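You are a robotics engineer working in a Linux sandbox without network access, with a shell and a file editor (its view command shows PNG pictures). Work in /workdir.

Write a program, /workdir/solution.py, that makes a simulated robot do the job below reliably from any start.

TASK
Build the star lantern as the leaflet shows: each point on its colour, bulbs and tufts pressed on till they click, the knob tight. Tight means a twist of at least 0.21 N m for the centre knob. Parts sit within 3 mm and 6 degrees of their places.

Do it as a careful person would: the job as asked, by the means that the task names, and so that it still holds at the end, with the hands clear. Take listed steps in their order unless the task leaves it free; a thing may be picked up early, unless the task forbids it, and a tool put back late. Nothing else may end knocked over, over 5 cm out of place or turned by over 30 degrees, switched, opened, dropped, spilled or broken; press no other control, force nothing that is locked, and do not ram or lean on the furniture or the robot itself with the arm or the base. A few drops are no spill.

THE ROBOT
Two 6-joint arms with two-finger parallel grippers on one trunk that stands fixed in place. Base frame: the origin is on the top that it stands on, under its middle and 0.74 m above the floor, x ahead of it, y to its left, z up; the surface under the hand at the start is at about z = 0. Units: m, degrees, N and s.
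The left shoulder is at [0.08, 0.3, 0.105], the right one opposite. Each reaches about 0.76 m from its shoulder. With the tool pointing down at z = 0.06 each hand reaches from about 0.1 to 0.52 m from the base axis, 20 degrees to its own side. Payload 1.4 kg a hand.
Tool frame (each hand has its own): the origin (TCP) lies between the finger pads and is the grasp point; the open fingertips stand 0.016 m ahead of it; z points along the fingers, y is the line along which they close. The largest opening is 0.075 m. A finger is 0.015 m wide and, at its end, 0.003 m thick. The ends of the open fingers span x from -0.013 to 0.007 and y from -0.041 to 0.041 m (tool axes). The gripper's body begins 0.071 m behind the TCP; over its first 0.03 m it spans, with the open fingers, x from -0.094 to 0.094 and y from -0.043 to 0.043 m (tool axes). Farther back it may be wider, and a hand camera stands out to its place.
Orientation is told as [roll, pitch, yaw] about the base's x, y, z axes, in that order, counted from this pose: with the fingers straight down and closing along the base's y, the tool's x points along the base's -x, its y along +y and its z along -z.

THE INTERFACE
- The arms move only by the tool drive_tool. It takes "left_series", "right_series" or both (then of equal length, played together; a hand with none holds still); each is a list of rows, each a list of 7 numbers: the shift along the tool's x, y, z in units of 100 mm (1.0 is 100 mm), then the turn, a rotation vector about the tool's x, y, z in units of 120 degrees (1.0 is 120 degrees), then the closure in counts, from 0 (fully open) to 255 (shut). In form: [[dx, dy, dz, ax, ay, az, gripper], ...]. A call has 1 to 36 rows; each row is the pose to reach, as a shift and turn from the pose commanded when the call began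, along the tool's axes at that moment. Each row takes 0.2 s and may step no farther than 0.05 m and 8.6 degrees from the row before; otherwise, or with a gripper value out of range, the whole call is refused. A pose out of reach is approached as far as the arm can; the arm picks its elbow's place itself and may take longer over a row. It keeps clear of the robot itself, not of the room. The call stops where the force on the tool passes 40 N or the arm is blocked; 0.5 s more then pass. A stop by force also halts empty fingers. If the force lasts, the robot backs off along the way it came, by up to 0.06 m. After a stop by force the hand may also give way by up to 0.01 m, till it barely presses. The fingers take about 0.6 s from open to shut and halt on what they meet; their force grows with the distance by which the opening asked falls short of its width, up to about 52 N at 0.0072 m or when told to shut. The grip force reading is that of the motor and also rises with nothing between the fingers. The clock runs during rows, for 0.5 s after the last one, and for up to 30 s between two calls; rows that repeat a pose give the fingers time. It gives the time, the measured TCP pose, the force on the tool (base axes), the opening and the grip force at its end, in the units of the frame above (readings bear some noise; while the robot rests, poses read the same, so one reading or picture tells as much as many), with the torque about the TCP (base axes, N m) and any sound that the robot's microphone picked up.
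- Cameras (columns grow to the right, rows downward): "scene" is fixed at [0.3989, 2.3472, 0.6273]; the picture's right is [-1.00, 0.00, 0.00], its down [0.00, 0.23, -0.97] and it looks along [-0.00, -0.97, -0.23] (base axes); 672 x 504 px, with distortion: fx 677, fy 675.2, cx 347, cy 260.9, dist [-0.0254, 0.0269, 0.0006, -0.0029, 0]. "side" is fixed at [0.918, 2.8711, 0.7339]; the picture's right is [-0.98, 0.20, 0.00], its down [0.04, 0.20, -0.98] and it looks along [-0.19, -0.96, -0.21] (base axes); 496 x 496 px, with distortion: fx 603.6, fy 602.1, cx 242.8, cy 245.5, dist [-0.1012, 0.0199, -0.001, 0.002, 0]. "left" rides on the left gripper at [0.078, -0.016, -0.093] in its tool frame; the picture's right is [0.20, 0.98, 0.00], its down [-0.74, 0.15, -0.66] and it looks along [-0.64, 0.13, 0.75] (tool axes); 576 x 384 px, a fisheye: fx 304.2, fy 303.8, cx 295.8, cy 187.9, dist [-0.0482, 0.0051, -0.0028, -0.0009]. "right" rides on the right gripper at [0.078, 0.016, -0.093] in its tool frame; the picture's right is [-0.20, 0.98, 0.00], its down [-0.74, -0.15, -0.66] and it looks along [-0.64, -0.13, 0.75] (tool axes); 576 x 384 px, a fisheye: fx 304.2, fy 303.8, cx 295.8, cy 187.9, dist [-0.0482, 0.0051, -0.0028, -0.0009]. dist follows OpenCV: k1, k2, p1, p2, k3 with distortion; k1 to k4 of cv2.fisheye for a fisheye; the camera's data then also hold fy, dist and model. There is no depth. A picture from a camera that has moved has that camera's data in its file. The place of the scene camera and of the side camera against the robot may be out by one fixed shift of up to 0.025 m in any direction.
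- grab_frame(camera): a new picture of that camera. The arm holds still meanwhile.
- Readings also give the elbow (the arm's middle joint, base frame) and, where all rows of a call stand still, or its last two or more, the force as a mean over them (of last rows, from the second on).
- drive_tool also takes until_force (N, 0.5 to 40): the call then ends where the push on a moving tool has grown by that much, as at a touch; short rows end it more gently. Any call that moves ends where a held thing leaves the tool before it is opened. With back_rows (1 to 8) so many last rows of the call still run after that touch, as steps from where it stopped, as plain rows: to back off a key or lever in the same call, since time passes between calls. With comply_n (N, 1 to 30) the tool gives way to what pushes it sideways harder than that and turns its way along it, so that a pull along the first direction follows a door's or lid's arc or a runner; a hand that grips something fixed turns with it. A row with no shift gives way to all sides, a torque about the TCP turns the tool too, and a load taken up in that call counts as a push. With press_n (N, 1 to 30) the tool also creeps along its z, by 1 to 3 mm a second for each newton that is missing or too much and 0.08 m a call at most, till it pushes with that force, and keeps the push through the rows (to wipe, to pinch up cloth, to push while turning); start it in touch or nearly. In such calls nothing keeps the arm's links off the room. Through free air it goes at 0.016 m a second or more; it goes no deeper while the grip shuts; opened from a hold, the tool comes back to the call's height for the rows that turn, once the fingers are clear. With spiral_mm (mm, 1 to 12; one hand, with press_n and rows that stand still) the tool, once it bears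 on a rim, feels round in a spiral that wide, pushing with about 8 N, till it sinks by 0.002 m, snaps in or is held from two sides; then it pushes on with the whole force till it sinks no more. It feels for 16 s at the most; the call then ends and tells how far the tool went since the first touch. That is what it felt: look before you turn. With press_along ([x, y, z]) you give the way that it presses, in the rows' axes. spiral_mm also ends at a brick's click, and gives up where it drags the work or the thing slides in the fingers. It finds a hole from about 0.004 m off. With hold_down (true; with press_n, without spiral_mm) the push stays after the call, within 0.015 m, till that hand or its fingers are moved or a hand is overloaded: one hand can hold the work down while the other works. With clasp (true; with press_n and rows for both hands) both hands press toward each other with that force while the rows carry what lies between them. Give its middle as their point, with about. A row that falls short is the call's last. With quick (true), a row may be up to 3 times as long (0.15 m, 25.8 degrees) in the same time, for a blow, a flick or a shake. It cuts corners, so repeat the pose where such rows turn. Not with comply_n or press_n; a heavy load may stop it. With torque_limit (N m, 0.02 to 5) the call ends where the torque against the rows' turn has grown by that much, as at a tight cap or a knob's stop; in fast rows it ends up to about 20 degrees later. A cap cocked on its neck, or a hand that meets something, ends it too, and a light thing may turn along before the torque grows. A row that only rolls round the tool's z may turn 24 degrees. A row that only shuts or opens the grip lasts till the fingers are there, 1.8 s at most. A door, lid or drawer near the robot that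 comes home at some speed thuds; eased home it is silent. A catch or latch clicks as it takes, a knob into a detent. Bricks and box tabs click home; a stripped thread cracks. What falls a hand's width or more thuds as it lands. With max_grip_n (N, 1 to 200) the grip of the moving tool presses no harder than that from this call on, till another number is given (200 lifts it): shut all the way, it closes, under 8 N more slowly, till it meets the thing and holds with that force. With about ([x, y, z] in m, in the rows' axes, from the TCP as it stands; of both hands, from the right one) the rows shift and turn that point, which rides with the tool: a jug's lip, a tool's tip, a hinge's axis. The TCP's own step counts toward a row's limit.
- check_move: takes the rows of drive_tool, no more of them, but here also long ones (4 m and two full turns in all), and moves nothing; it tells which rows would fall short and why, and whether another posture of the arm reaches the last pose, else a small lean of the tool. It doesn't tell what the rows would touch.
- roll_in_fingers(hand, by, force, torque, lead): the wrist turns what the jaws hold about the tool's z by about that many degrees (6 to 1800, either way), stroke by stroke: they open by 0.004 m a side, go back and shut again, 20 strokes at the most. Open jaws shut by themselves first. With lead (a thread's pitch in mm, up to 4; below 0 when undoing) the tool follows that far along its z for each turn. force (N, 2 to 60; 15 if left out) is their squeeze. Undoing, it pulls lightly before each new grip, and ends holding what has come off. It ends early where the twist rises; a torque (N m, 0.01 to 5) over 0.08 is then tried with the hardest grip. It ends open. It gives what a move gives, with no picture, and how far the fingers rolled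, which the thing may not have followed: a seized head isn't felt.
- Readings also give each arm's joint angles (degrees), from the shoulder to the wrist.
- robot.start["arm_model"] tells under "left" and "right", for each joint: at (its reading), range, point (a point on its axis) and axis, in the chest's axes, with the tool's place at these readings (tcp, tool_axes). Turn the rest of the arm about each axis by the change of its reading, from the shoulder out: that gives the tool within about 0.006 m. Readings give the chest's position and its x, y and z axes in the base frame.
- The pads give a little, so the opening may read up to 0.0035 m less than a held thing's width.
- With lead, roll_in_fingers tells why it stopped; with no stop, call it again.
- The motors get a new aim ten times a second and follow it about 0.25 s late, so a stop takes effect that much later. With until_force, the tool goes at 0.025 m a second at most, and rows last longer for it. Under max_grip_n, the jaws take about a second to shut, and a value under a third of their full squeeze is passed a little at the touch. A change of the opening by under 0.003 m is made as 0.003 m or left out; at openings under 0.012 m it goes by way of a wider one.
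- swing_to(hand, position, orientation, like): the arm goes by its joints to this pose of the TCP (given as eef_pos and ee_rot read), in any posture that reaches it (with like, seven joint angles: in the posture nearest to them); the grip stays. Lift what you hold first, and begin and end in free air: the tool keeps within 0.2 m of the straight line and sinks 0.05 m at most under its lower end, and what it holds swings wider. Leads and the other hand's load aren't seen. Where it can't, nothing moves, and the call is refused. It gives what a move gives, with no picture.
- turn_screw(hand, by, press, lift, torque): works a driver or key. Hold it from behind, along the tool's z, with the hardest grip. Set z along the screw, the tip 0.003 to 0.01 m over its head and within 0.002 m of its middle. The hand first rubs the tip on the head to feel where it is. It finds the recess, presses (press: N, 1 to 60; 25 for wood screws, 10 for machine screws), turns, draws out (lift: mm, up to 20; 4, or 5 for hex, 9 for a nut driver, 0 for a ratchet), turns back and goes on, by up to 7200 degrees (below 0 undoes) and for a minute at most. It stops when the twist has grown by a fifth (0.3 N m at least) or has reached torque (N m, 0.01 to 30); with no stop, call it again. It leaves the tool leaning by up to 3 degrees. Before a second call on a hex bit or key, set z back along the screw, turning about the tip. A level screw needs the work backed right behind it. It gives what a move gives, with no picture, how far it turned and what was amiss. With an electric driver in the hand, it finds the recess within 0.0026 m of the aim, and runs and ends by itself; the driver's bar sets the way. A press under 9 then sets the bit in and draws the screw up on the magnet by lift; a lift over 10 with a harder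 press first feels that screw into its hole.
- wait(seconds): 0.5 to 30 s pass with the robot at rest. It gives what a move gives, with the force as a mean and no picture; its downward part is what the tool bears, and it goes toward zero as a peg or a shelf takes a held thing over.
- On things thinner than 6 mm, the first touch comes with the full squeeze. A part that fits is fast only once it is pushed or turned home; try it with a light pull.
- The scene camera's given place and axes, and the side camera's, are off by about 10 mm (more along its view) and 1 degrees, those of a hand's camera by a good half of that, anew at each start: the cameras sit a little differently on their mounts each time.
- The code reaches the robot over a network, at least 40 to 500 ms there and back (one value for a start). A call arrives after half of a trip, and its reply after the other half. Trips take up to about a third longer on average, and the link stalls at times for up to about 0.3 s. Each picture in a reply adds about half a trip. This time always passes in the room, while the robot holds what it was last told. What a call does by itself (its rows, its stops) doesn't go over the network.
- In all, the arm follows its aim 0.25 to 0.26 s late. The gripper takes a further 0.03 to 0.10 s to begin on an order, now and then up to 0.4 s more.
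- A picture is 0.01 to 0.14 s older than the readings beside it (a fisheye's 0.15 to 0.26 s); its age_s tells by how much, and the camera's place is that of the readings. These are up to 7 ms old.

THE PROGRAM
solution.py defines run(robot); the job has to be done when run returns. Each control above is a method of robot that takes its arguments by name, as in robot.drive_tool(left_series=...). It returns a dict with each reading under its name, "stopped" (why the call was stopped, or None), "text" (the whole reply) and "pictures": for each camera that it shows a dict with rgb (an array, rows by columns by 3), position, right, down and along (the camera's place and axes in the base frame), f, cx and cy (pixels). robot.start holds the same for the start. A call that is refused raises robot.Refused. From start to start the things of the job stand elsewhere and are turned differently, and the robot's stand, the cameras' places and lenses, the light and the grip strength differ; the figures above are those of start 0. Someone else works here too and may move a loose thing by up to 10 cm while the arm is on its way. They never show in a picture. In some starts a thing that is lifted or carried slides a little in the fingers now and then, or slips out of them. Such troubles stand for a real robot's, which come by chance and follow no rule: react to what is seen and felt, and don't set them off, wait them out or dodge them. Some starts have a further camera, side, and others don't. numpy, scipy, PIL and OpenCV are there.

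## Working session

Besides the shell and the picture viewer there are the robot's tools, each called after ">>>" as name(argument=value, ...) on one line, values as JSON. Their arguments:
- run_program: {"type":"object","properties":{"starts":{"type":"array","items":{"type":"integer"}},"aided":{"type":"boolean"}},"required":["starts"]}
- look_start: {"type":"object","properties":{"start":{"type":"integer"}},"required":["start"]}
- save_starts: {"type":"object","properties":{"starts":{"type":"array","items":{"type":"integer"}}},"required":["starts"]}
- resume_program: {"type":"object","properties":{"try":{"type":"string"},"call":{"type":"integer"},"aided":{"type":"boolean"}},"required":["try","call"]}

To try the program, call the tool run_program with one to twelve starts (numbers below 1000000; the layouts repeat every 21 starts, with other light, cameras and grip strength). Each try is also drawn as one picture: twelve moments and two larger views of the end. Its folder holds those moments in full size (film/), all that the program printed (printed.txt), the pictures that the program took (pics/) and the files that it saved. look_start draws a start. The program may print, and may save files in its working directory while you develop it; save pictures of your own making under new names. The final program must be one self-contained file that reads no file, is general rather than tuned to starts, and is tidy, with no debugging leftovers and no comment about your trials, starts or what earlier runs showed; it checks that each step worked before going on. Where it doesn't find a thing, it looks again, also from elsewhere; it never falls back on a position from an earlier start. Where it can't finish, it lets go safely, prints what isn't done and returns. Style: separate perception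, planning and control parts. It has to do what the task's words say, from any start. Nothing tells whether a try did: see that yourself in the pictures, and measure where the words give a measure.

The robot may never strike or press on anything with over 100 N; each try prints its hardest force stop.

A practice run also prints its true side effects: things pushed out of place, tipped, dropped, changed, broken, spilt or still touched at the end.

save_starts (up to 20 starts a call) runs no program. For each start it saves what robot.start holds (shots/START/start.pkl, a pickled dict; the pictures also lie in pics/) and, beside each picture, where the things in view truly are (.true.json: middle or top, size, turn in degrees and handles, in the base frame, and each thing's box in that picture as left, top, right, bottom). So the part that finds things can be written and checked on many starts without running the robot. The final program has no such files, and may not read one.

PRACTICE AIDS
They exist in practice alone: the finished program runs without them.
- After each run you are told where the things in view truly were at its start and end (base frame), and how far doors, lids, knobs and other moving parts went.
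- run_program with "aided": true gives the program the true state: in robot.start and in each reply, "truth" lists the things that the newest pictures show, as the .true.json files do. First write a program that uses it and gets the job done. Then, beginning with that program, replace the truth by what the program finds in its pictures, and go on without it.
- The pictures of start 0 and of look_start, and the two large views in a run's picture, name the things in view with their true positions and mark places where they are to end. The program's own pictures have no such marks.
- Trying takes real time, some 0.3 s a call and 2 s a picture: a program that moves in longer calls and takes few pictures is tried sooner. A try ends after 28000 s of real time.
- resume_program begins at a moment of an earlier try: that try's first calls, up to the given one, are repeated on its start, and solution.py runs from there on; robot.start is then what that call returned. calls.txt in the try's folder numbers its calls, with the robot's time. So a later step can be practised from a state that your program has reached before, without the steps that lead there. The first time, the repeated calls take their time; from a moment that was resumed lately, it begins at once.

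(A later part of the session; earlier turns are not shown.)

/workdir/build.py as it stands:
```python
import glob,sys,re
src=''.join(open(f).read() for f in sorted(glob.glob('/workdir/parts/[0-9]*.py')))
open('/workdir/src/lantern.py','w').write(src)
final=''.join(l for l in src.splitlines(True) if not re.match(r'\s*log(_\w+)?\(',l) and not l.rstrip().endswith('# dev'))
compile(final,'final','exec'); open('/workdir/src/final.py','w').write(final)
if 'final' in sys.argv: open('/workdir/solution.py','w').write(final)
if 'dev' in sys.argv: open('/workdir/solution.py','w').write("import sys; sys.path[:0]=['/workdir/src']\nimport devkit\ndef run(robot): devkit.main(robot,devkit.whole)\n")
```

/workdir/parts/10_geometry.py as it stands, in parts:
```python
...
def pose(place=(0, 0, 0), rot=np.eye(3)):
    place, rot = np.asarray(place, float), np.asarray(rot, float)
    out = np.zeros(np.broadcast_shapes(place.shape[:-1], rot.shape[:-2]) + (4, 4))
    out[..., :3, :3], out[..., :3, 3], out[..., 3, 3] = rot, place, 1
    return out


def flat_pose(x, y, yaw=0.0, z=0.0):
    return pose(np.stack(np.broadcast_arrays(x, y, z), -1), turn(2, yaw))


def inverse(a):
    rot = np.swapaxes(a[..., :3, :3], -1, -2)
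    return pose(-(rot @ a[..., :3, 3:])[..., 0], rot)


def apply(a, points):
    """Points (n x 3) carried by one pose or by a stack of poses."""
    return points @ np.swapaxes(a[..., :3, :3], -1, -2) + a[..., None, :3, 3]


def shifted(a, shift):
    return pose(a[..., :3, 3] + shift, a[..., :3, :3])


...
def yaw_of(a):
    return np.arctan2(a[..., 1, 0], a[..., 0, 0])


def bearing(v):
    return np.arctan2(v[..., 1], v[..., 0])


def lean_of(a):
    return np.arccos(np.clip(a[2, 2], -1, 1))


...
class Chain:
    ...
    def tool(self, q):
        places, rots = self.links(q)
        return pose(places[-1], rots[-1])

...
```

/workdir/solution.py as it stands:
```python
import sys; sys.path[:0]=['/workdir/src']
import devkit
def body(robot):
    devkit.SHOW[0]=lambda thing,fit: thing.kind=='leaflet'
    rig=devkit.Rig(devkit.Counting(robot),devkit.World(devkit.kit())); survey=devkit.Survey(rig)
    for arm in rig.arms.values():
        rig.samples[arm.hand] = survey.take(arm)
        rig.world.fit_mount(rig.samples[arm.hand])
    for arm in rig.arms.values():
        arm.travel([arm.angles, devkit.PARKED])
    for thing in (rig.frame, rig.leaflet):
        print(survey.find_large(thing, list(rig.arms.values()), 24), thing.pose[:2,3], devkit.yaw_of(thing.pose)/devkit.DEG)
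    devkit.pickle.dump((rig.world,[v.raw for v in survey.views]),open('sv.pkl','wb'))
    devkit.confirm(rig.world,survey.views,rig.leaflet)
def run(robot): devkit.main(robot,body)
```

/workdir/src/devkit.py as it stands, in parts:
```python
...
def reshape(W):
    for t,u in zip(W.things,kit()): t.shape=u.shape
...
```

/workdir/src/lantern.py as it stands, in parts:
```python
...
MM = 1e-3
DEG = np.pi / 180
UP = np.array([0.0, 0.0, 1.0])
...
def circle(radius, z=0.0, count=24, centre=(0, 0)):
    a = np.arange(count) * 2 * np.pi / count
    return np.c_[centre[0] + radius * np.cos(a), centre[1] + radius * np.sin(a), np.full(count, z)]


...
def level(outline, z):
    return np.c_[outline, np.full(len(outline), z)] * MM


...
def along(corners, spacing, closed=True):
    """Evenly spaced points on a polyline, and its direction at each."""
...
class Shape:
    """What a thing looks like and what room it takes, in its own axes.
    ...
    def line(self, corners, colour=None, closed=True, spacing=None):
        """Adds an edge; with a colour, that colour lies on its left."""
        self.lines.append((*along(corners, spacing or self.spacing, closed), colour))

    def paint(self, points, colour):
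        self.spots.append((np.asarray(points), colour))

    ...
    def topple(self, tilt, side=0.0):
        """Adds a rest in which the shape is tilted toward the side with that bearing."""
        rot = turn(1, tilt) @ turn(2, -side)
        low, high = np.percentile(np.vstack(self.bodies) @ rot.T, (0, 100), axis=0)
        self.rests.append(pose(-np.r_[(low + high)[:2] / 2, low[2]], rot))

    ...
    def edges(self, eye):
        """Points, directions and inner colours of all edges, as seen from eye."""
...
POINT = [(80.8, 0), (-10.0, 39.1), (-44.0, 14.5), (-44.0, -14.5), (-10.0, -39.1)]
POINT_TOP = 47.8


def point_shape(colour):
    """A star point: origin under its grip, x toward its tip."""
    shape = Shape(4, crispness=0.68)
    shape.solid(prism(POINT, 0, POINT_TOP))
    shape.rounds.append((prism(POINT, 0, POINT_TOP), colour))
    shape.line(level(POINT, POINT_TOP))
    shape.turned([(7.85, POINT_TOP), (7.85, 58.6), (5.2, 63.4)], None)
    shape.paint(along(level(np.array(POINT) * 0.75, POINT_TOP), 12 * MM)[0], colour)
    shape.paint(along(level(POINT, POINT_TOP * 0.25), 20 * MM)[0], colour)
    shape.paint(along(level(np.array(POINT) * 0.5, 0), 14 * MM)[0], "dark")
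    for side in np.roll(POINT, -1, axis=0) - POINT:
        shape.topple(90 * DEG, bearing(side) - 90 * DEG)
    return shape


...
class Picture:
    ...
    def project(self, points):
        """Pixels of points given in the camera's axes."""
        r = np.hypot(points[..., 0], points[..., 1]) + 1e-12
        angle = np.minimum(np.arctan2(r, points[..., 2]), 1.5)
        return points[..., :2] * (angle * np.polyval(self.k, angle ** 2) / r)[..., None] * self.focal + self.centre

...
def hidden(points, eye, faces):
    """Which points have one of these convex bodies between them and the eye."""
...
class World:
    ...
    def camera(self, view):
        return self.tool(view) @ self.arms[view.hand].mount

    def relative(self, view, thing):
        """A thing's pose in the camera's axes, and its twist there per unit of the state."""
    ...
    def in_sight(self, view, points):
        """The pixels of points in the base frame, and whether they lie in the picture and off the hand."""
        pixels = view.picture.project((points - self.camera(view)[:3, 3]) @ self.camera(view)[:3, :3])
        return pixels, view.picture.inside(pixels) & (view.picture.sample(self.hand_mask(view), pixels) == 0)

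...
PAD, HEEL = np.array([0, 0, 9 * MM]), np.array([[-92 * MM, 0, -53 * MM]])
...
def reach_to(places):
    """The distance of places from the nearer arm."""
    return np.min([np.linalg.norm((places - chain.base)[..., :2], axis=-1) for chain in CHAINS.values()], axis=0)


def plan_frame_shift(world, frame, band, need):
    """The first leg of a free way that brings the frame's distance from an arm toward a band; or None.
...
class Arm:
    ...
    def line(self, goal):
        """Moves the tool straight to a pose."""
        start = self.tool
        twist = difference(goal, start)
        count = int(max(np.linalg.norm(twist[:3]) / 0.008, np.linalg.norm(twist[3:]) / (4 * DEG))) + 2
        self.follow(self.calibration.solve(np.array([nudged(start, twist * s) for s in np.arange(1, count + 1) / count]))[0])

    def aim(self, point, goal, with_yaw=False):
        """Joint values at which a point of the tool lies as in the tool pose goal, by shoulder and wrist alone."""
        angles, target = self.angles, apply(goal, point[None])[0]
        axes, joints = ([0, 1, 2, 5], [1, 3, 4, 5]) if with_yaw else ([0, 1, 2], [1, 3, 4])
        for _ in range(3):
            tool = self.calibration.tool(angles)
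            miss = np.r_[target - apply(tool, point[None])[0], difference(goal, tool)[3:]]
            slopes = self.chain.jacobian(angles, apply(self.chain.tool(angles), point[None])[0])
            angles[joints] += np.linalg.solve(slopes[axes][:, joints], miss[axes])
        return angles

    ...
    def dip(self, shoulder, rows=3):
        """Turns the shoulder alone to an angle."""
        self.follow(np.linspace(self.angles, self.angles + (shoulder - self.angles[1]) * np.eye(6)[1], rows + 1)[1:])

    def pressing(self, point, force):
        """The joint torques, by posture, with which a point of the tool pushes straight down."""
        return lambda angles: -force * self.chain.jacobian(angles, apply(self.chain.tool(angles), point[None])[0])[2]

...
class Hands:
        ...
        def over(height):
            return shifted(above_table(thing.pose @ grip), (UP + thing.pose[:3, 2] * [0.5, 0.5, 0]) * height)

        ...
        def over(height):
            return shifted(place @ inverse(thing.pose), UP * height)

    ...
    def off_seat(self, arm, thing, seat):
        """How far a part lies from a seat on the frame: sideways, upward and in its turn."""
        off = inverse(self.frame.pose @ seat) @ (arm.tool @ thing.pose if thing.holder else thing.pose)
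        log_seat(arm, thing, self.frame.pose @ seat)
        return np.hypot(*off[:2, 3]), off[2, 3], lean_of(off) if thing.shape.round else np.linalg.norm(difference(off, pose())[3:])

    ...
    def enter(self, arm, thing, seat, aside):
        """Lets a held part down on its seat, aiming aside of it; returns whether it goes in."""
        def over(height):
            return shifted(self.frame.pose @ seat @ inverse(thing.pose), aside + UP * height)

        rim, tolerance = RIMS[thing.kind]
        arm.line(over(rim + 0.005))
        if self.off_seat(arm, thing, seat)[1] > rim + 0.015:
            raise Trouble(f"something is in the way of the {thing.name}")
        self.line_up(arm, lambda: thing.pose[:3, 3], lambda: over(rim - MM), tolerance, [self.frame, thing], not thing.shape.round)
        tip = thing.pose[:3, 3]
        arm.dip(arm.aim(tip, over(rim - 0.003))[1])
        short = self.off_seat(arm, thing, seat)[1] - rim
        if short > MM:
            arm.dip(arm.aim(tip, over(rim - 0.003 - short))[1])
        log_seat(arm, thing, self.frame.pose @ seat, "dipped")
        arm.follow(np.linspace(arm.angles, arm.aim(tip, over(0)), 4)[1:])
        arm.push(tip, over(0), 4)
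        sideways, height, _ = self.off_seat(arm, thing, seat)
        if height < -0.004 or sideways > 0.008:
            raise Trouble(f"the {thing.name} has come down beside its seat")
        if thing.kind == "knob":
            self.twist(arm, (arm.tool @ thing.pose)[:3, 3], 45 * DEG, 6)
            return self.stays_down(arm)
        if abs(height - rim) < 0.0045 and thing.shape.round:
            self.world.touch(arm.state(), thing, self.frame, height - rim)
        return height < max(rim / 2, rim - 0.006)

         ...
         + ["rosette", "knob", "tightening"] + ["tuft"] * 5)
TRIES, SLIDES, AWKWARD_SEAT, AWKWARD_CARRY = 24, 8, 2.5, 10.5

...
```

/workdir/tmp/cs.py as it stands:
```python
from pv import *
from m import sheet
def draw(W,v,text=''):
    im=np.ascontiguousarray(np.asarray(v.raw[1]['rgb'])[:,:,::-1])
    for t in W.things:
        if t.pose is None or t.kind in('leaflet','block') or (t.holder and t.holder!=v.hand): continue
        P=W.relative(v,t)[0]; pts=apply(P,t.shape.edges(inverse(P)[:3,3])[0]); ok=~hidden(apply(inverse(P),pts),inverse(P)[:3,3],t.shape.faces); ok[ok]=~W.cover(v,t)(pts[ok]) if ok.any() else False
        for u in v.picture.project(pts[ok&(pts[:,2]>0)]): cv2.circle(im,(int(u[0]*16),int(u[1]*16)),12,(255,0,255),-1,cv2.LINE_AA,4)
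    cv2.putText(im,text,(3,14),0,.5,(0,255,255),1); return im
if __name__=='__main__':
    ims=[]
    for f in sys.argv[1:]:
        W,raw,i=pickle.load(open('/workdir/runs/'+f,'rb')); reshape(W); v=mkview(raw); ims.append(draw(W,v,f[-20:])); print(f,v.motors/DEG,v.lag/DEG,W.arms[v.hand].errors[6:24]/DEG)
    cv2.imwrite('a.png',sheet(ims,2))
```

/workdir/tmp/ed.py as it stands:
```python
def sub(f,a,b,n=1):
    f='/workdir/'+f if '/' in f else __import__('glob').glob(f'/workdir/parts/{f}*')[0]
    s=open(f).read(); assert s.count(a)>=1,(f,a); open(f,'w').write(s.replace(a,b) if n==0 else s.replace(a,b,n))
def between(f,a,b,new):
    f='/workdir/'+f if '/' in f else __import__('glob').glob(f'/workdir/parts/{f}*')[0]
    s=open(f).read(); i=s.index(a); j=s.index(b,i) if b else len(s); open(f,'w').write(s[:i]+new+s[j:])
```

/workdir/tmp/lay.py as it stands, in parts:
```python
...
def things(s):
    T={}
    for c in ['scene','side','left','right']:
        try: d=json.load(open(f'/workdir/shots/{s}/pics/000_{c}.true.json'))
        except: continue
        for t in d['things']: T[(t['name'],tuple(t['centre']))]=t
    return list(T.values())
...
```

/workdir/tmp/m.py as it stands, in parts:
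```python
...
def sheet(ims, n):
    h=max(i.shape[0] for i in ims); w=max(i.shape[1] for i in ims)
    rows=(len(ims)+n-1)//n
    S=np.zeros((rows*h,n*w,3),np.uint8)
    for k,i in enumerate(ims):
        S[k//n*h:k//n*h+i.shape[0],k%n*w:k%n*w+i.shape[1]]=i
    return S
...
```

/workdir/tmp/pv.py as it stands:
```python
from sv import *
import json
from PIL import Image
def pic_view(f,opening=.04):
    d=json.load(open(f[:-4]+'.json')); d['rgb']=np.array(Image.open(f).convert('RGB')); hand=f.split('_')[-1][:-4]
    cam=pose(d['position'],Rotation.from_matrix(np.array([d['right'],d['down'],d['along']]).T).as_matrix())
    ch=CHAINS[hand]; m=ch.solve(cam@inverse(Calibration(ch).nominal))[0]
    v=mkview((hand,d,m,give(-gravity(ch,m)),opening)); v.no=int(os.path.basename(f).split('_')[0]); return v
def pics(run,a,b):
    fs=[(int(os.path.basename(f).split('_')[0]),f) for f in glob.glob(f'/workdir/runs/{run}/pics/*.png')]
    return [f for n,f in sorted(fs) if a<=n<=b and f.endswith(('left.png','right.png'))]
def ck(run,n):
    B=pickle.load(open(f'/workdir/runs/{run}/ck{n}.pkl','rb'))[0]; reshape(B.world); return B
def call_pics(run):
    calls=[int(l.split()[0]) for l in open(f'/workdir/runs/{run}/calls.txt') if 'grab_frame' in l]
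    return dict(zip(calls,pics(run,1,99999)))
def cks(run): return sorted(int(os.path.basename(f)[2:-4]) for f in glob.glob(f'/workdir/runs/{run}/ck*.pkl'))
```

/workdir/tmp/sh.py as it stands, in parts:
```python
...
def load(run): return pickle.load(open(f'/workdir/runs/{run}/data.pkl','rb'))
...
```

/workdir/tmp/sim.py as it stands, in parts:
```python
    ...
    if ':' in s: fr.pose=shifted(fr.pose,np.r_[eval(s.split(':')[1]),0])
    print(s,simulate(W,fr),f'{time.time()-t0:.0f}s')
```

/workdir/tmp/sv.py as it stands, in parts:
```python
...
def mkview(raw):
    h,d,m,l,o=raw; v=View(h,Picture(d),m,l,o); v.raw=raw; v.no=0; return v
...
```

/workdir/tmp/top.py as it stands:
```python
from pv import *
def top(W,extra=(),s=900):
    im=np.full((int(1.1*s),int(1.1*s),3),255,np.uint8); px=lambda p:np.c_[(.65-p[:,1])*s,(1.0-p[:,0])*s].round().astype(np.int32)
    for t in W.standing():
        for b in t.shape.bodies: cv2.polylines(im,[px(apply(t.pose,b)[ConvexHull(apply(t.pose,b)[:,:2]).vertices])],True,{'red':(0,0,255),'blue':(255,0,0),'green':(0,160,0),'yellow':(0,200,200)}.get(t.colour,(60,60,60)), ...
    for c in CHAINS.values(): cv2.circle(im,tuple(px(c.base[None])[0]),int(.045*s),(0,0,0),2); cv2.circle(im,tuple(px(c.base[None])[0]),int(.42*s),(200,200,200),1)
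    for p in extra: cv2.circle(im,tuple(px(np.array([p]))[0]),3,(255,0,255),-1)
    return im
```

View /workdir/tmp/a.png

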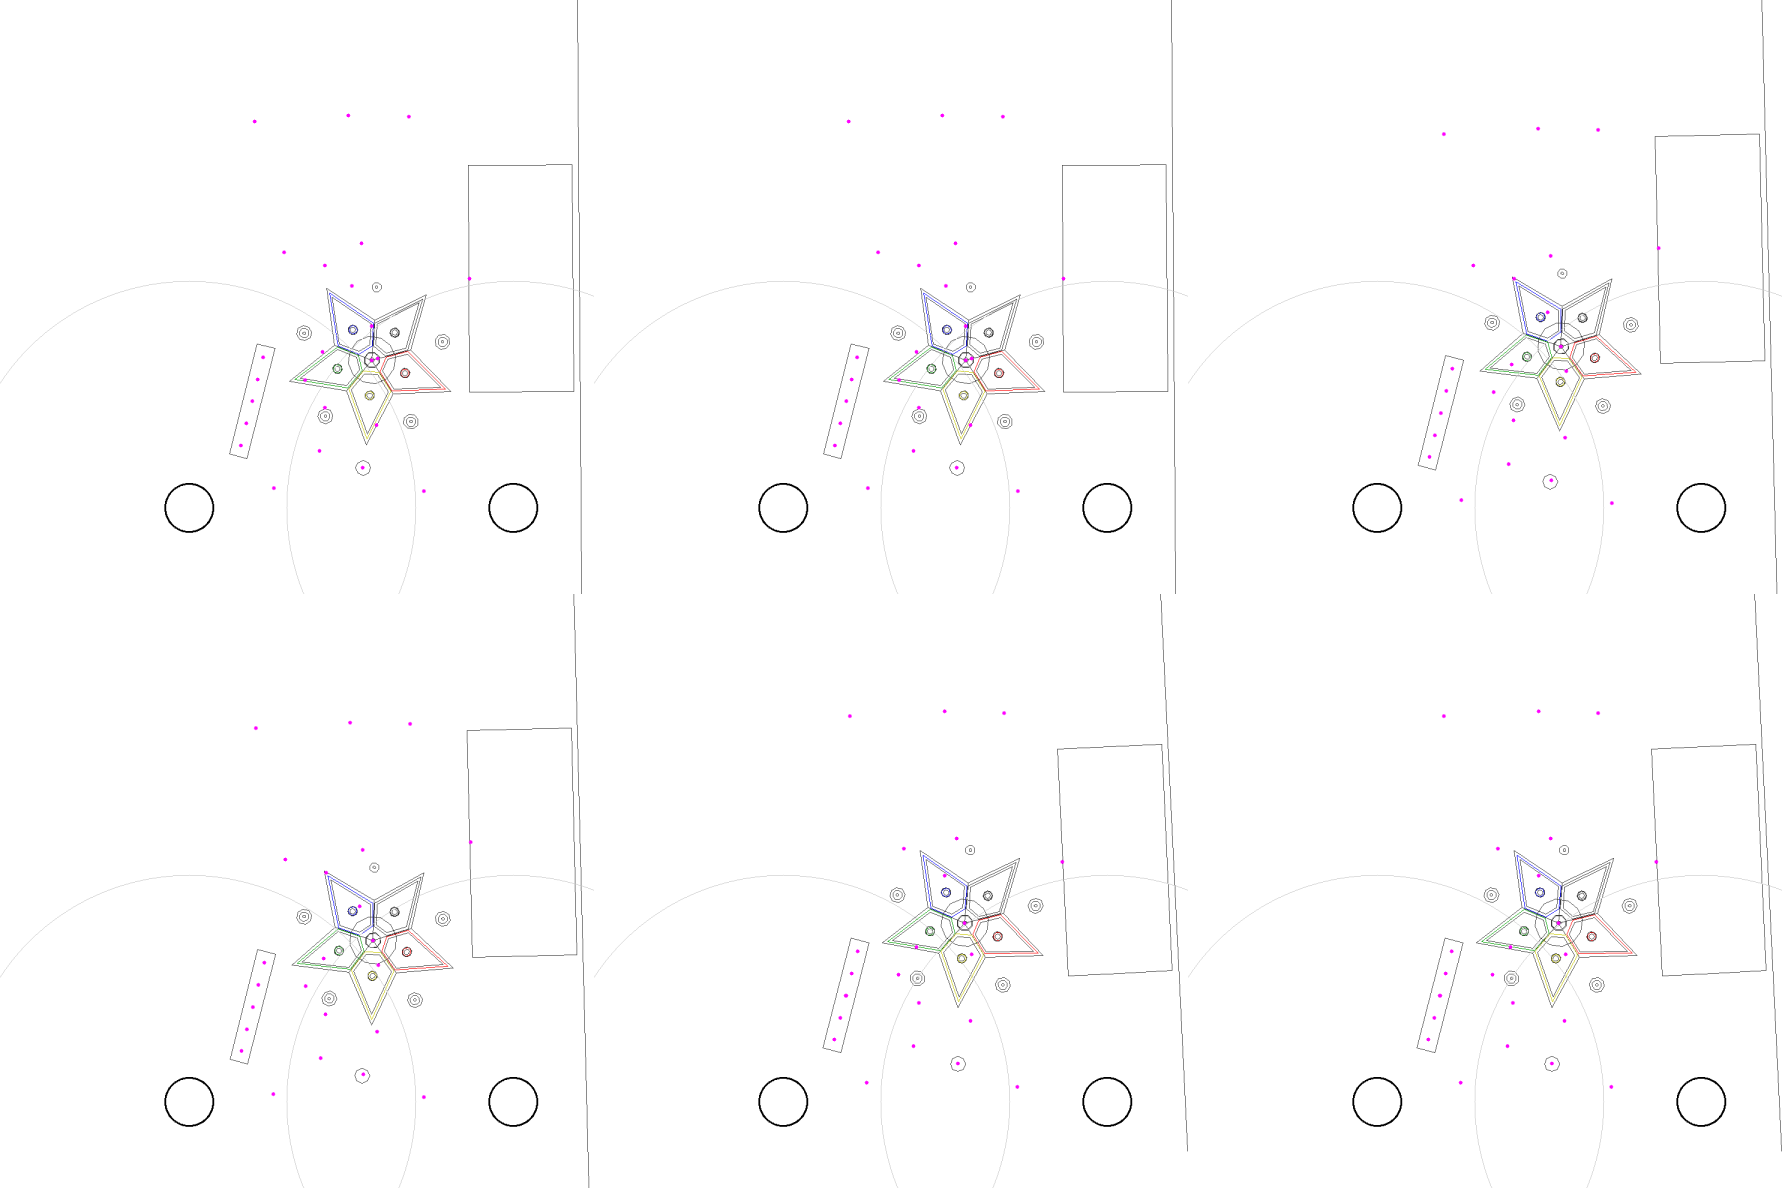

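```bash
cd /workdir/tmp; cat > t3.py <<'E'
from top import *
import sys,time
for d in sorted(glob.glob('/workdir/runs/04[456]_*')):
    run=os.path.basename(d); last=None; out=[]
    for n in cks(run):
        b=ck(run,n)
        if b.frame.pose is None: continue
        r=[plan_frame_shift(b.world,b.frame,*band) for band in ((FAIR_REACH,1),(BEST_REACH,1),(BEST_REACH,4))]
        s=f'{reach_to(b.frame.pose[:3,3]):.2f} '+' '.join('-' if x is None else '%d,%d'%tuple(x[:2]*1000) for x in r)
        if s!=last: out.append(f'{18-len(b.steps)}:{s}')
        last=s
    print(run[4:],int(run.split('start')[1])%21,' | '.join(out))
E
python t3.py
```

```text
start101 17 0:0.40 - - -
start103 19 0:0.49 - - - | 14:0.49 0,100 0,100 0,100 | 18:0.50 -87,-12 -99,-12 -99,-12
start104 20 0:0.42 - -37,12 -37,12 | 13:0.42 - -37,25 -37,25 | 14:0.42 - -37,12 -37,12 | 15:0.41 - -37,12 -37,12 | 16:0.42 - -37,12 -37,12
start85 1 0:0.51 - - - | 6:0.51 -37,-12 -37,-12 -37,-12 | 7:0.47 - - - | 14:0.47 -49,0 -49,0 -49,0 | 15:0.44 - - -
start96 12 0:0.43 - -37,37 -49,37 | 12:0.43 - -37,37 -37,37 | 13:0.42 - -37,25 -37,25 | 14:0.42 - -37,25 -37,37 | 18:0.39 - - -
start97 13 0:0.38 - - - | 10:0.39 - - - | 11:0.38 - - - | 12:0.39 - - - | 14:0.38 - - - | 16:0.39 - - -
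start105 0 0:0.43 - -24,37 -24,37 | 2:0.43 - -24,37 -24,50 | 3:0.43 - -24,37 -24,37 | 7:0.43 - -24,37 -24,75 | 9:0.43 - -24,37 -24,100 | 10:0.43 - -37,25 -37,25 | 16:0.43 - -49,0 -62,-24 | 18:0.40 - - -
start107 2 0:0.44 - -49,37 -49,37 | 1:0.44 - -49,25 -49,37 | 3:0.44 - -49,37 -49,37 | 13:0.44 - -49,37 -62,25 | 16:0.44 - -62,0 -62,0 | 17:0.44 - -49,37 -49,37 | 18:0.39 - - -
start108 3 0:0.43 - - - | 9:0.43 - -12,100 0,100 | 11:0.43 - 0,100 0,100 | 15:0.43 - -49,0 -49,0 | 18:0.40 - - -
start109 4 0:0.45 - - - | 1:0.42 - -37,37 -37,37 | 15:0.42 - -37,12 -37,25 | 16:0.42 - -37,12 -37,12 | 17:0.42 - -37,12 -37,25 | 18:0.42 - -49,0 -49,0
start110 5 0:0.29 - - -
start111 6 0:0.42 - -37,25 -37,25
start112 7 0:0.42 - -37,25 -37,25
start114 9 0:0.56 0,112 0,112 0,100 | 1:0.53 - - 12,100 | 2:0.52 - - 12,100 | 5:0.53 - - - | 6:0.52 - - 12,100 | 13:0.52 - - 25,100 | 14:0.52 - - 12,100 | 15:0.52 - - 25,100 | 16:0.52 - - 12,100 | 17:0.52 -49,-74 -49,-74 -49,-74
start115 10 0:0.23 - 37,0 37,0 | 7:0.23 - 37,37 37,37 | 9:0.23 - 37,37 -24,87 | 10:0.23 - 37,100 37,100 | 11:0.23 - 37,87 37,100 | 12:0.23 - 37,100 37,100 | 18:0.28 - - -
start116 11 0:0.48 -62,0 -62,12 -62,12 | 1:0.43 - - - | 9:0.43 - -49,25 -49,25 | 18:0.39 - - -
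start121 16 0:0.55 -62,-87 -62,-87 -62,-87 | 1:0.49 - - - | 6:0.49 -37,-12 -37,-12 -37,-12 | 7:0.48 - - - | 8:0.47 - - - | 18:0.47 -62,0 -112,0 -112,0
start123 18 0:0.42 - -37,25 -37,25 | 9:0.42 - -37,25 -37,37 | 13:0.43 - -37,37 -37,37 | 18:0.39 - - -
start114 9 0:0.56 0,112 0,112 0,100 | 1:0.51 - - - | 13:0.50 - - - | 17:0.51 -24,-74 -24,-74 -24,-74
start127 1 0:0.50 - - - | 3:0.51 - - - | 6:0.50 -49,-24 -49,-24 -49,-24 | 7:0.47 - - - | 16:0.47 -62,-12 -62,-12 -62,-12 | 17:0.44 - - -
start131 5 0:0.21 37,0 87,0 87,0 | 11:0.27 - 37,0 37,0
start135 9 0:0.54 0,112 0,112 0,100 | 1:0.49 - - - | 10:0.48 - - - | 11:0.49 - - - | 12:0.49 12,62 12,62 12,62 | 13:0.48 - - - | 17:0.48 -24,-74 -24,-74 -24,-74
start136 10 0:0.24 - 37,0 37,0 | 7:0.24 - 37,37 37,37 | 9:0.24 - 37,37 -37,100 | 10:0.24 - 37,75 37,75 | 18:0.28 - - -
start140 14 0:0.24 - - - | 9:0.24 - 0,87 -12,100 | 10:0.24 - 0,100 0,112 | 12:0.24 - 0,112 0,112 | 15:0.24 - 0,100 0,112 | 17:0.24 - 0,112 0,112 | 18:0.25 - 0,87 0,87
start142 16 0:0.49 - - - | 6:0.49 -24,-24 -24,-24 -24,-24 | 7:0.47 - - -
start145 19 0:0.51 -12,-112 -12,-112 -12,-112 | 1:0.42 - - - | 6:0.42 - -37,-12 -37,-12 | 7:0.42 - -37,0 -37,0 | 13:0.42 - -37,0 -37,-12 | 15:0.42 - -37,0 -37,0 | 16:0.39 - - - | 18:0.40 - - -
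```

```bash
cd /workdir/tmp; cat > e3.py <<'E'
from ed import *
sub('60','''    def pressing(self, point, force):''','''    def lower(self, point, goal, tolerance):
        """Dips a point of the tool to its height in the tool pose goal, aiming deeper by what it has fallen short."""
        short = 0.0
        for _ in range(3):
            self.dip(self.aim(point, shifted(goal, -UP * short))[1])
            above = apply(self.tool - goal, point[None])[0, 2]
            if above < tolerance:
                return
            short += min(above - tolerance / 2, 0.005)

    def pressing(self, point, force):''')
sub('68','''        for _ in range(3):
            arm.dip(arm.aim(PAD, over(0.0005))[1])
            if arm.tool[2, 3] < over(0.003)[2, 3]:
                break
''','''        arm.lower(PAD, over(0.0005), 0.0025)
''')
sub('68','''        arm.dip(arm.aim(tip, over(rim - 0.003))[1])
        short = self.off_seat(arm, thing, seat)[1] - rim
        if short > MM:
            arm.dip(arm.aim(tip, over(rim - 0.003 - short))[1])
''','''        arm.lower(tip, over(rim - 0.003), 0.004)
''')
sub('70','TRIES, SLIDES, AWKWARD_SEAT, AWKWARD_CARRY = 24, 8,','TRIES, SLIDES, AWKWARD_SEAT, AWKWARD_CARRY = 24, 12,')
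E
python e3.py; cd ..; python build.py; cd tmp; ls ../runs/046_start142 | tr '\n' ' '; grep "^ *\(==\|!!\|TRUTH\|find\|set down\|STOP\|checkpoint\|heard\)" ../runs/046_start142/log.txt | sed -n '18,75p' | cut -c1-170
cat > u1.py <<'E'
from cs import *
ims=[]
for f in ('insp_0538','insp_0591'):
    W,raws,i,area,tr=pickle.load(open(f'/workdir/runs/046_start142/{f}.pkl','rb')); reshape(W)
    c=np.r_[area.mean(1),.03]
    for r in raws:
        v=mkview(r); im=np.ascontiguousarray(np.asarray(r[1]['rgb'])[:,:,::-1]); u=W.in_sight(v,c[None])[0][0]
        M=np.array([[2,0,220-2*u[0]],[0,2,220-2*u[1]]],float); ims.append(cv2.warpAffine(im,M,(440,440),flags=cv2.INTER_CUBIC))
        print(f,v.hand,(W.camera(v)[:3,3]-c).round(2))
cv2.imwrite('a.png',sheet(ims,4))
E
python u1.py
```

```text
calls.txt case_0322_redpoint.pkl case_0324_redpoint.pkl case_0456_redpoint.pkl case_0474_redpoint.pkl case_0483_tuft.pkl case_0493_tuft.pkl case_0495_tuft.pkl case_0522_knob.pkl case_0672_knob.pkl case_0700_rosette.pkl case_0797_knob.pkl case_0827_knob.pkl case_0926_tuft.pkl case_1108_frame.pkl case_1404_rosette.pkl case_1468_knob.pkl ck128.pkl ck167.pkl ck199.pkl ck238.pkl ck277.pkl ck365.pkl ck56.pkl ck91.pkl film.png fit_0322_redpoint.png fit_0324_redpoint.png fit_0456_redpoint.png fit_0474_redpoint.png fit_0483_tuft.png fit_0493_tuft.png fit_0495_tuft.png fit_0522_knob.png fit_0672_knob.png fit_0700_rosette.png fit_0797_knob.png fit_0827_knob.png fit_0926_tuft.png fit_1108_frame.png fit_1404_rosette.png fit_1468_knob.png insp_0396.pkl insp_0449.pkl insp_0505.pkl insp_0538.pkl insp_0591.pkl insp_0744.pkl insp_0901.pkl insp_0930.pkl insp_0946.pkl insp_0984.pkl insp_1020.pkl insp_1045.pkl insp_1184.pkl insp_1209.pkl insp_1395.pkl insp_1436.pkl insp_1548.pkl log.txt moves.pkl printed.txt solution.py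     heard: snap @123
checkpoint 128 left 16 cpu 41
  == bulb left cost 2.00 pitch 30 [0.34 0.16]  @128
    heard: snap @162
checkpoint 167 left 15 cpu 43
  == bulb right cost 2.10 pitch 30 [0.3  0.17]  @168
    heard: snap @194
checkpoint 199 left 14 cpu 46
  == bulb right cost 2.30 pitch 35 [0.18 0.21]  @199
    heard: snap @233
checkpoint 238 left 13 cpu 49
  == yellow point right cost 0.50 pitch 20 [ 0.25 -0.1 ]  @238
checkpoint 277 left 12 cpu 52
  == slide right [ 0.47 -0.04] [-20. -20.   0.] @277
   find frame 1 views  True [ 0.13 -0.83 -0.85] 1s
  == draw right [ 0.76 -0.05] [-90. -60.   0.] @299
  == red point right cost 8.90 pitch 55 [ 0.67 -0.11] [ 0.25 -0.11] @308
  set down [ 1.67  0.71 -0.11 -0.3   0.42  0.05] 
  == red point right cost 2.00 pitch 25 [ 0.25 -0.11]  @331
checkpoint 365 left 11 cpu 65
  == white point left cost 2.70 pitch 45 [ 0.13 -0.1 ]  @366
  STOP stopped in row 9 (left hand): the held thing left the tool; the commanded pose is now the measured one 
  !! TROUBLE stopped in row 9 (left hand): the held thing left the tool; the commanded pose is now the measured one @377
  !! knocked away [] @387
   find white point 4 views [array([132., -95.,  -0.,   0.])] True [0.23 0.21 0.15] 4s
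   find white point 4 views [array([132., -96.,  -0.,   0.])] True [0.2  0.19 0.14] 5s
  == white point right cost 3.70 pitch 35 [ 0.13 -0.1 ]  @397
  !! TROUBLE there is no free way for the arm @419
  !! TROUBLE there is no free way for the arm @421
  set down [-1.3  -0.61 -0.61 -1.26  1.03  0.97] 
  !! knocked away [] @440
   find white point 4 views [array([ 249., -107.,   -0.,    0.])] True [0.19 0.17 0.11] 5s
   find white point 4 views [array([ 249., -108.,    0.,    0.])] True [0.23 0.21 0.17] 6s
  == white point right cost 2.70 pitch 45 [ 0.25 -0.11]  @450
  STOP stopped in row 6 (right hand): the held thing left the tool; the commanded pose is now the measured one 
  !! TROUBLE stopped in row 6 (right hand): the held thing left the tool; the commanded pose is now the measured one @479
  !! knocked away [] @489
   find white point 4 views [] False [-0.08 -0.64 -0.68] 3s
  !! knocked away ['tuft', 'tuft', 'tuft'] @497
   find white point 8 views [] False [-0.76 -0.77 -0.77] 5s
   find tuft 8 views [array([284.,  43.,  -0.,   0.])] False [0.04 0.02 0.02 0.02 0.01] 14s
   find tuft 4 views [] False [-0.06 -0.06 -0.07] 9s
  !! knocked away [] @530
   find white point 12 views [array([211.,  41.,  13.,  29.])] True [ 0.03  0.03 -0.7 ] 7s
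   find white point 4 views [array([211.,  44.,  16.,  30.])] True [ 0.08  0.08 -0.76] 8s
  == slide right [ 0.46 -0.05] [-60. -10.   0.] @538
   find frame 1 views  True [ 0.12  0.12 -0.85] 2s
  == white point left cost 2.90 pitch 55 [0.21 0.04]  @562
  !! TROUBLE the fingers did not close on the white point @572
  !! knocked away [] @582
   find white point 4 views [array([213.,  43.,  14.,  27.])] True [ 0.08  0.08 -0.05] 8s
   find white point 4 views [array([212.,  44.,  16.,  30.])] True [ 0.08  0.08 -0.71] 9s
  == white point left cost 3.60 pitch 45 [0.21 0.04]  @592
  !! TROUBLE the fingers did not close on the white point @602
  !! knocked away [] @612
   find white point 4 views [] False [-0.63 -0.63 -0.66] 4s
  !! knocked away [] @620
   find white point 8 views [] False [-0.61 -0.65 -0.65] 6s
insp_0538 left [ 0.11 -0.07  0.17]
insp_0538 left [-0.16  0.03  0.16]
insp_0538 left [0.07 0.16 0.17]
insp_0538 right [-0.06 -0.15  0.17]
insp_0591 left [-0.11  0.08  0.19]
insp_0591 right [ 0.1  -0.12  0.16]
insp_0591 left [-0.    0.16  0.18]
insp_0591 right [-0.15 -0.11  0.18]
```

View /workdir/tmp/a.png

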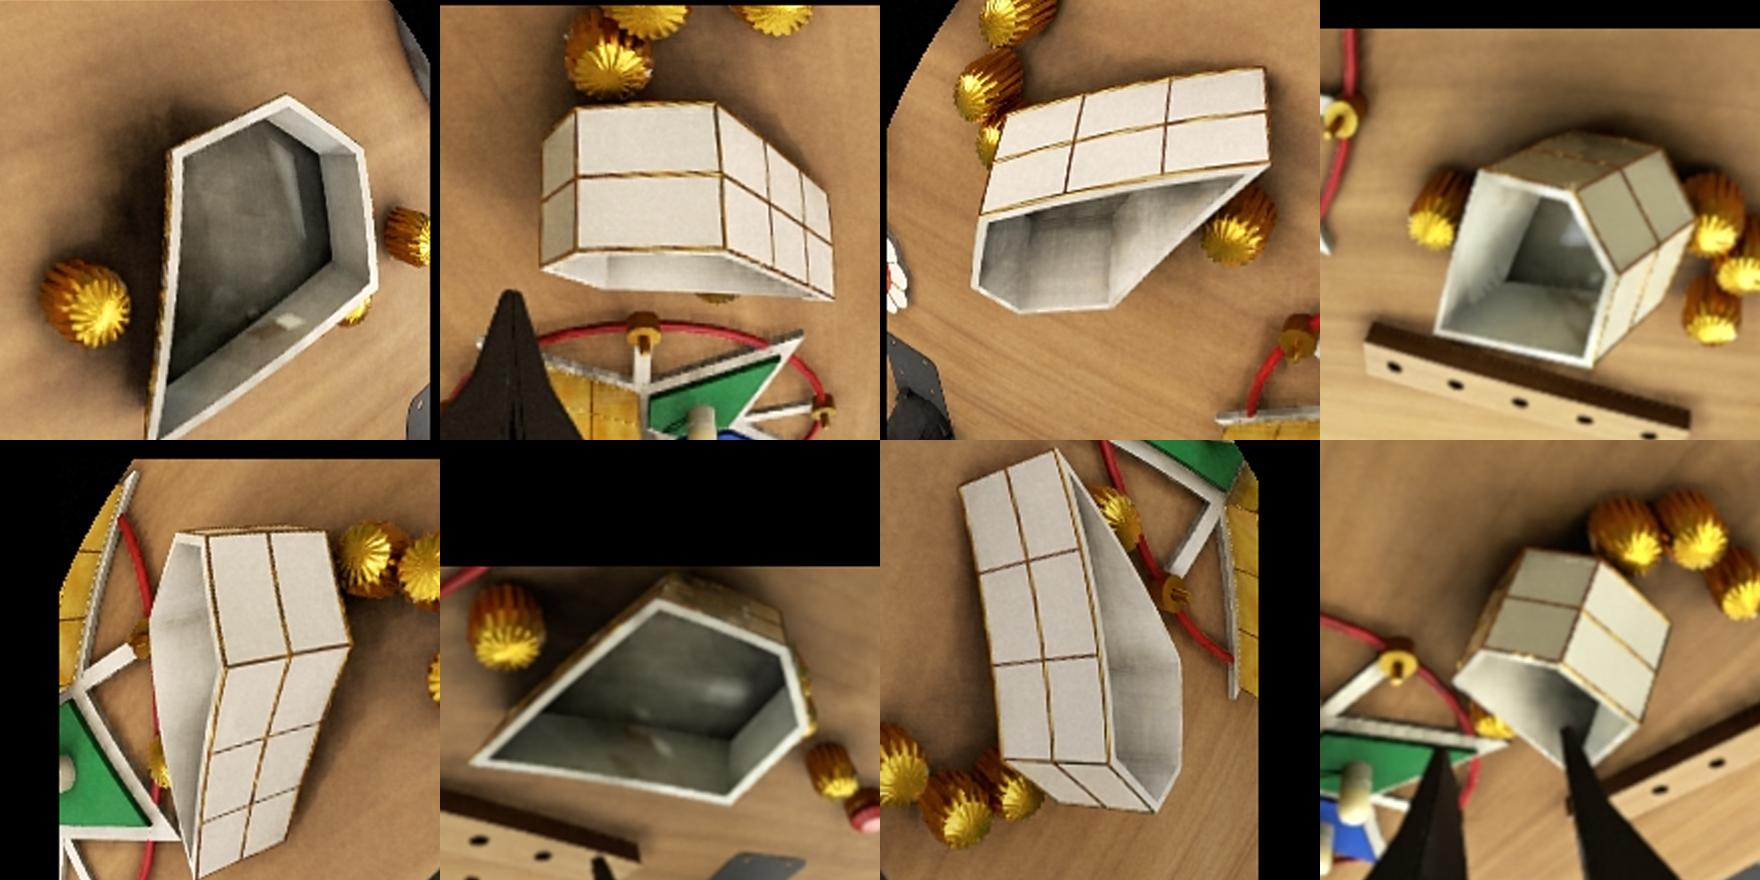

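```bash
cd /workdir/tmp; cat > e4.py <<'E'
from ed import *
sub('20','''POINT_TOP = 47.8
''','''HOLLOW = [(68.2, 0), (-9.4, 33.4), (-39.0, 12.0), (-39.0, -12.0), (-9.4, -33.4)]
POINT_TOP, HANDLE_TOP, HANDLE_END = 47.8, 63.4, 5.2
# The middle of each wall's open edge, with x pointing out of the wall.
WALLS = [flat_pose(*np.add(a, b) / 2 * MM, bearing(np.subtract(b, a)) - 90 * DEG) for a, b in itertools.pairwise(POINT + POINT[:1])]
''')
sub('20','(5.2, 63.4)], None)','(HANDLE_END, HANDLE_TOP)], None)')
sub('20','''    for side in np.roll(POINT, -1, axis=0) - POINT:
        shape.topple(90 * DEG, bearing(side) - 90 * DEG)
''','''    shape.paint(along(level(np.add(POINT, HOLLOW) / 2, 0), 25 * MM)[0], colour)
    shape.underside = Shape(4)
    shape.underside.line(level(POINT, 0))
    shape.underside.line(level(HOLLOW, 0))
    for wall in WALLS:
        shape.topple(90 * DEG, yaw_of(wall))
        shape.topple(180 * DEG - np.arctan2(HANDLE_TOP - POINT_TOP, wall[:3, 0] @ wall[:3, 3] / MM - HANDLE_END), yaw_of(wall))
''')
E
python e4.py; cd ..; python build.py; cd tmp; cat > u2.py <<'E'
from cs import *
import time
ims=[]
for f in sys.argv[1:]:
    W,raws,i,area,tr=pickle.load(open(f,'rb')); reshape(W); t=W.things[i]
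    if t.kind!='point': continue
    views=[mkview(r) for r in raws]; t0=time.time(); ok=devkit._find(W,views,[t],area,True)
    print(f[8:],t.name[:5],ok,f'{time.time()-t0:.0f}s',None if not ok else (np.r_[t.pose[:3,3]*1000,lean_of(t.pose)/DEG].round()),[(round(float(o[0]),2),round(lean_of(o[1])/DEG)) for o in devkit.OFFERS[0][:5]],flush=True)
    c=np.r_[area.mean(1),.03]
    for v in views:
        im=cv2.resize(np.asarray(v.raw[1]['rgb'])[:,:,::-1],None,fx=2,fy=2,interpolation=cv2.INTER_CUBIC); u=W.in_sight(v,c[None])[0][0]
        if ok:
            P=W.relative(v,t)[0]; e=inverse(P)[:3,3]; pts=t.shape.edges(e)[0]; pts=pts[~hidden(pts,e,t.shape.faces)]
            for p in v.picture.project(apply(P,pts)): cv2.circle(im,(int((p[0]*2+.5)*16),int((p[1]*2+.5)*16)),18,(255,0,255),-1,cv2.LINE_AA,4)
        ims.append(cv2.warpAffine(im,np.array([[1,0,220-2*u[0]],[0,1,220-2*u[1]]],float),(440,440)))
cv2.imwrite('a.png',sheet(ims[:12],4))
E
python u2.py ../runs/046_start142/insp_0538.pkl ../runs/046_start142/insp_0591.pkl ../runs/046_start142/insp_0744.pkl
```

```text
046_start142/insp_0538.pkl white True 15s [233.  35.  57. 150.] [(0.09, 150), (0.09, 150), (0.08, 0), (0.08, 0), (0.01, 150)]
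046_start142/insp_0591.pkl white True 18s [212.  44.  16.  30.] [(0.08, 0), (0.08, 0), (0.03, 150), (0.0, 150), (-0.71, 0)]
046_start142/insp_0744.pkl white True 18s [234.  34.  57. 150.] [(0.07, 150), (0.03, 150), (-0.72, 0), (-0.75, 90), (-0.75, 0)]
```

View /workdir/tmp/a.png

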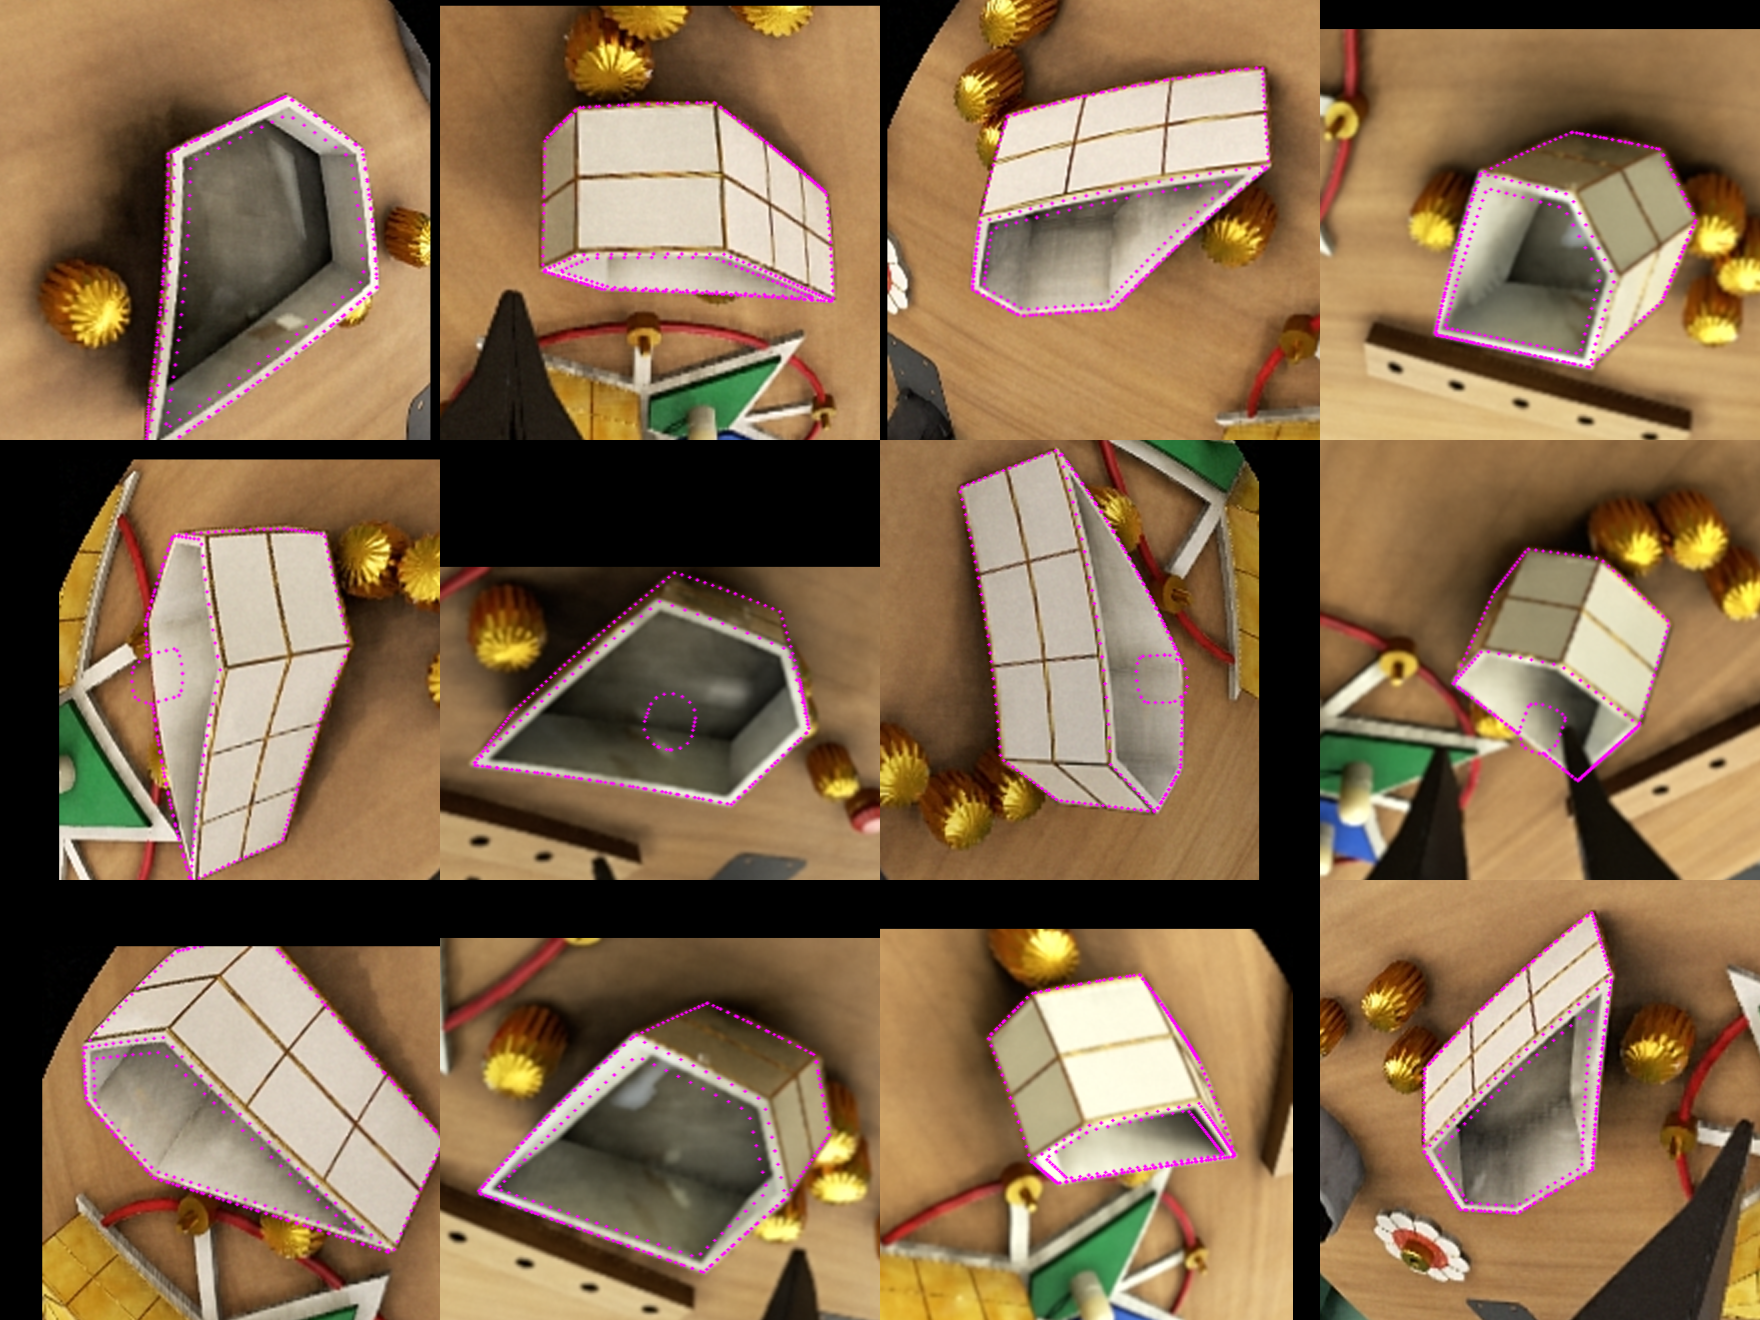

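```bash
cd /workdir/tmp; python - <<'E'
from ed import *
sub('20','HOLLOW = [(68.2, 0), (-9.4, 33.4), (-39.0, 12.0), (-39.0, -12.0), (-9.4, -33.4)]','HOLLOW = [(73.2, 0), (-9.6, 35.7), (-41.0, 13.0), (-41.0, -13.0), (-9.6, -35.7)]')
E
cd ..; python build.py; cd tmp; ls ../runs/*/insp*.pkl | wc -l; python u2.py ../runs/046_start142/insp_*.pkl
```

```text
108
046_start142/insp_0396.pkl white True 15s [132. -96.  -0.   0.] [(0.2, 0), (0.19, 0), (0.14, 0), (0.14, 0), (-0.74, 90)]
046_start142/insp_0449.pkl white True 13s [ 249. -108.    0.    0.] [(0.24, 0), (0.21, 0), (0.17, 0), (0.17, 0), (-0.73, 90)]
046_start142/insp_0538.pkl white True 13s [233.  35.  57. 150.] [(0.18, 150), (0.13, 150), (0.08, 0), (0.08, 0), (-0.76, 0)]
046_start142/insp_0591.pkl white True 16s [233.  34.  57. 150.] [(0.1, 150), (0.08, 0), (0.08, 0), (0.05, 150), (-0.71, 0)]
046_start142/insp_0744.pkl white True 17s [233.  34.  57. 150.] [(0.16, 150), (0.11, 150), (-0.72, 0), (-0.75, 90), (-0.75, 0)]
046_start142/insp_0901.pkl white True 19s [234.  34.  57. 150.] [(0.18, 150), (0.13, 150), (0.07, 0), (0.07, 0), (-0.71, 0)]
046_start142/insp_0930.pkl white True 14s [234.  34.  57. 150.] [(0.18, 150), (0.09, 150), (-0.73, 90), (-0.73, 0), (-0.74, 0)]
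046_start142/insp_0946.pkl white True 15s [235.  34.  57. 150.] [(0.15, 150), (0.12, 150), (0.09, 0), (0.09, 0), (-0.72, 0)]
046_start142/insp_0984.pkl white True 19s [235.  34.  57. 150.] [(0.16, 150), (0.11, 150), (-0.72, 0), (-0.75, 0), (-0.77, 0)]
046_start142/insp_1020.pkl white True 16s [236.  33.  57. 150.] [(0.19, 150), (0.14, 150), (-0.65, 0), (-0.72, 0), (-0.72, 0)]
046_start142/insp_1045.pkl white True 17s [235.  33.  57. 150.] [(0.18, 150), (0.12, 150), (0.1, 0), (0.1, 0), (-0.69, 0)]
046_start142/insp_1184.pkl white True 18s [236.  33.  57. 150.] [(0.2, 150), (0.15, 150), (-0.68, 0), (-0.68, 0), (-0.7, 0)]
046_start142/insp_1209.pkl white True 17s [236.  33.  57. 150.] [(0.17, 150), (0.12, 150), (0.05, 0), (0.05, 0), (-0.66, 0)]
046_start142/insp_1395.pkl white False 12s None [(-0.11, 154), (-0.6, 158), (-0.62, 154), (-0.63, 158), (-0.64, 90)]
046_start142/insp_1436.pkl white True 19s [236.  34.  57. 150.] [(0.18, 150), (0.13, 150), (-0.71, 90), (-0.75, 0), (-0.75, 90)]
046_start142/insp_1548.pkl white True 18s [236.  33.  57. 150.] [(0.17, 150), (0.13, 150), (-0.69, 0), (-0.7, 0), (-0.72, 0)]
```

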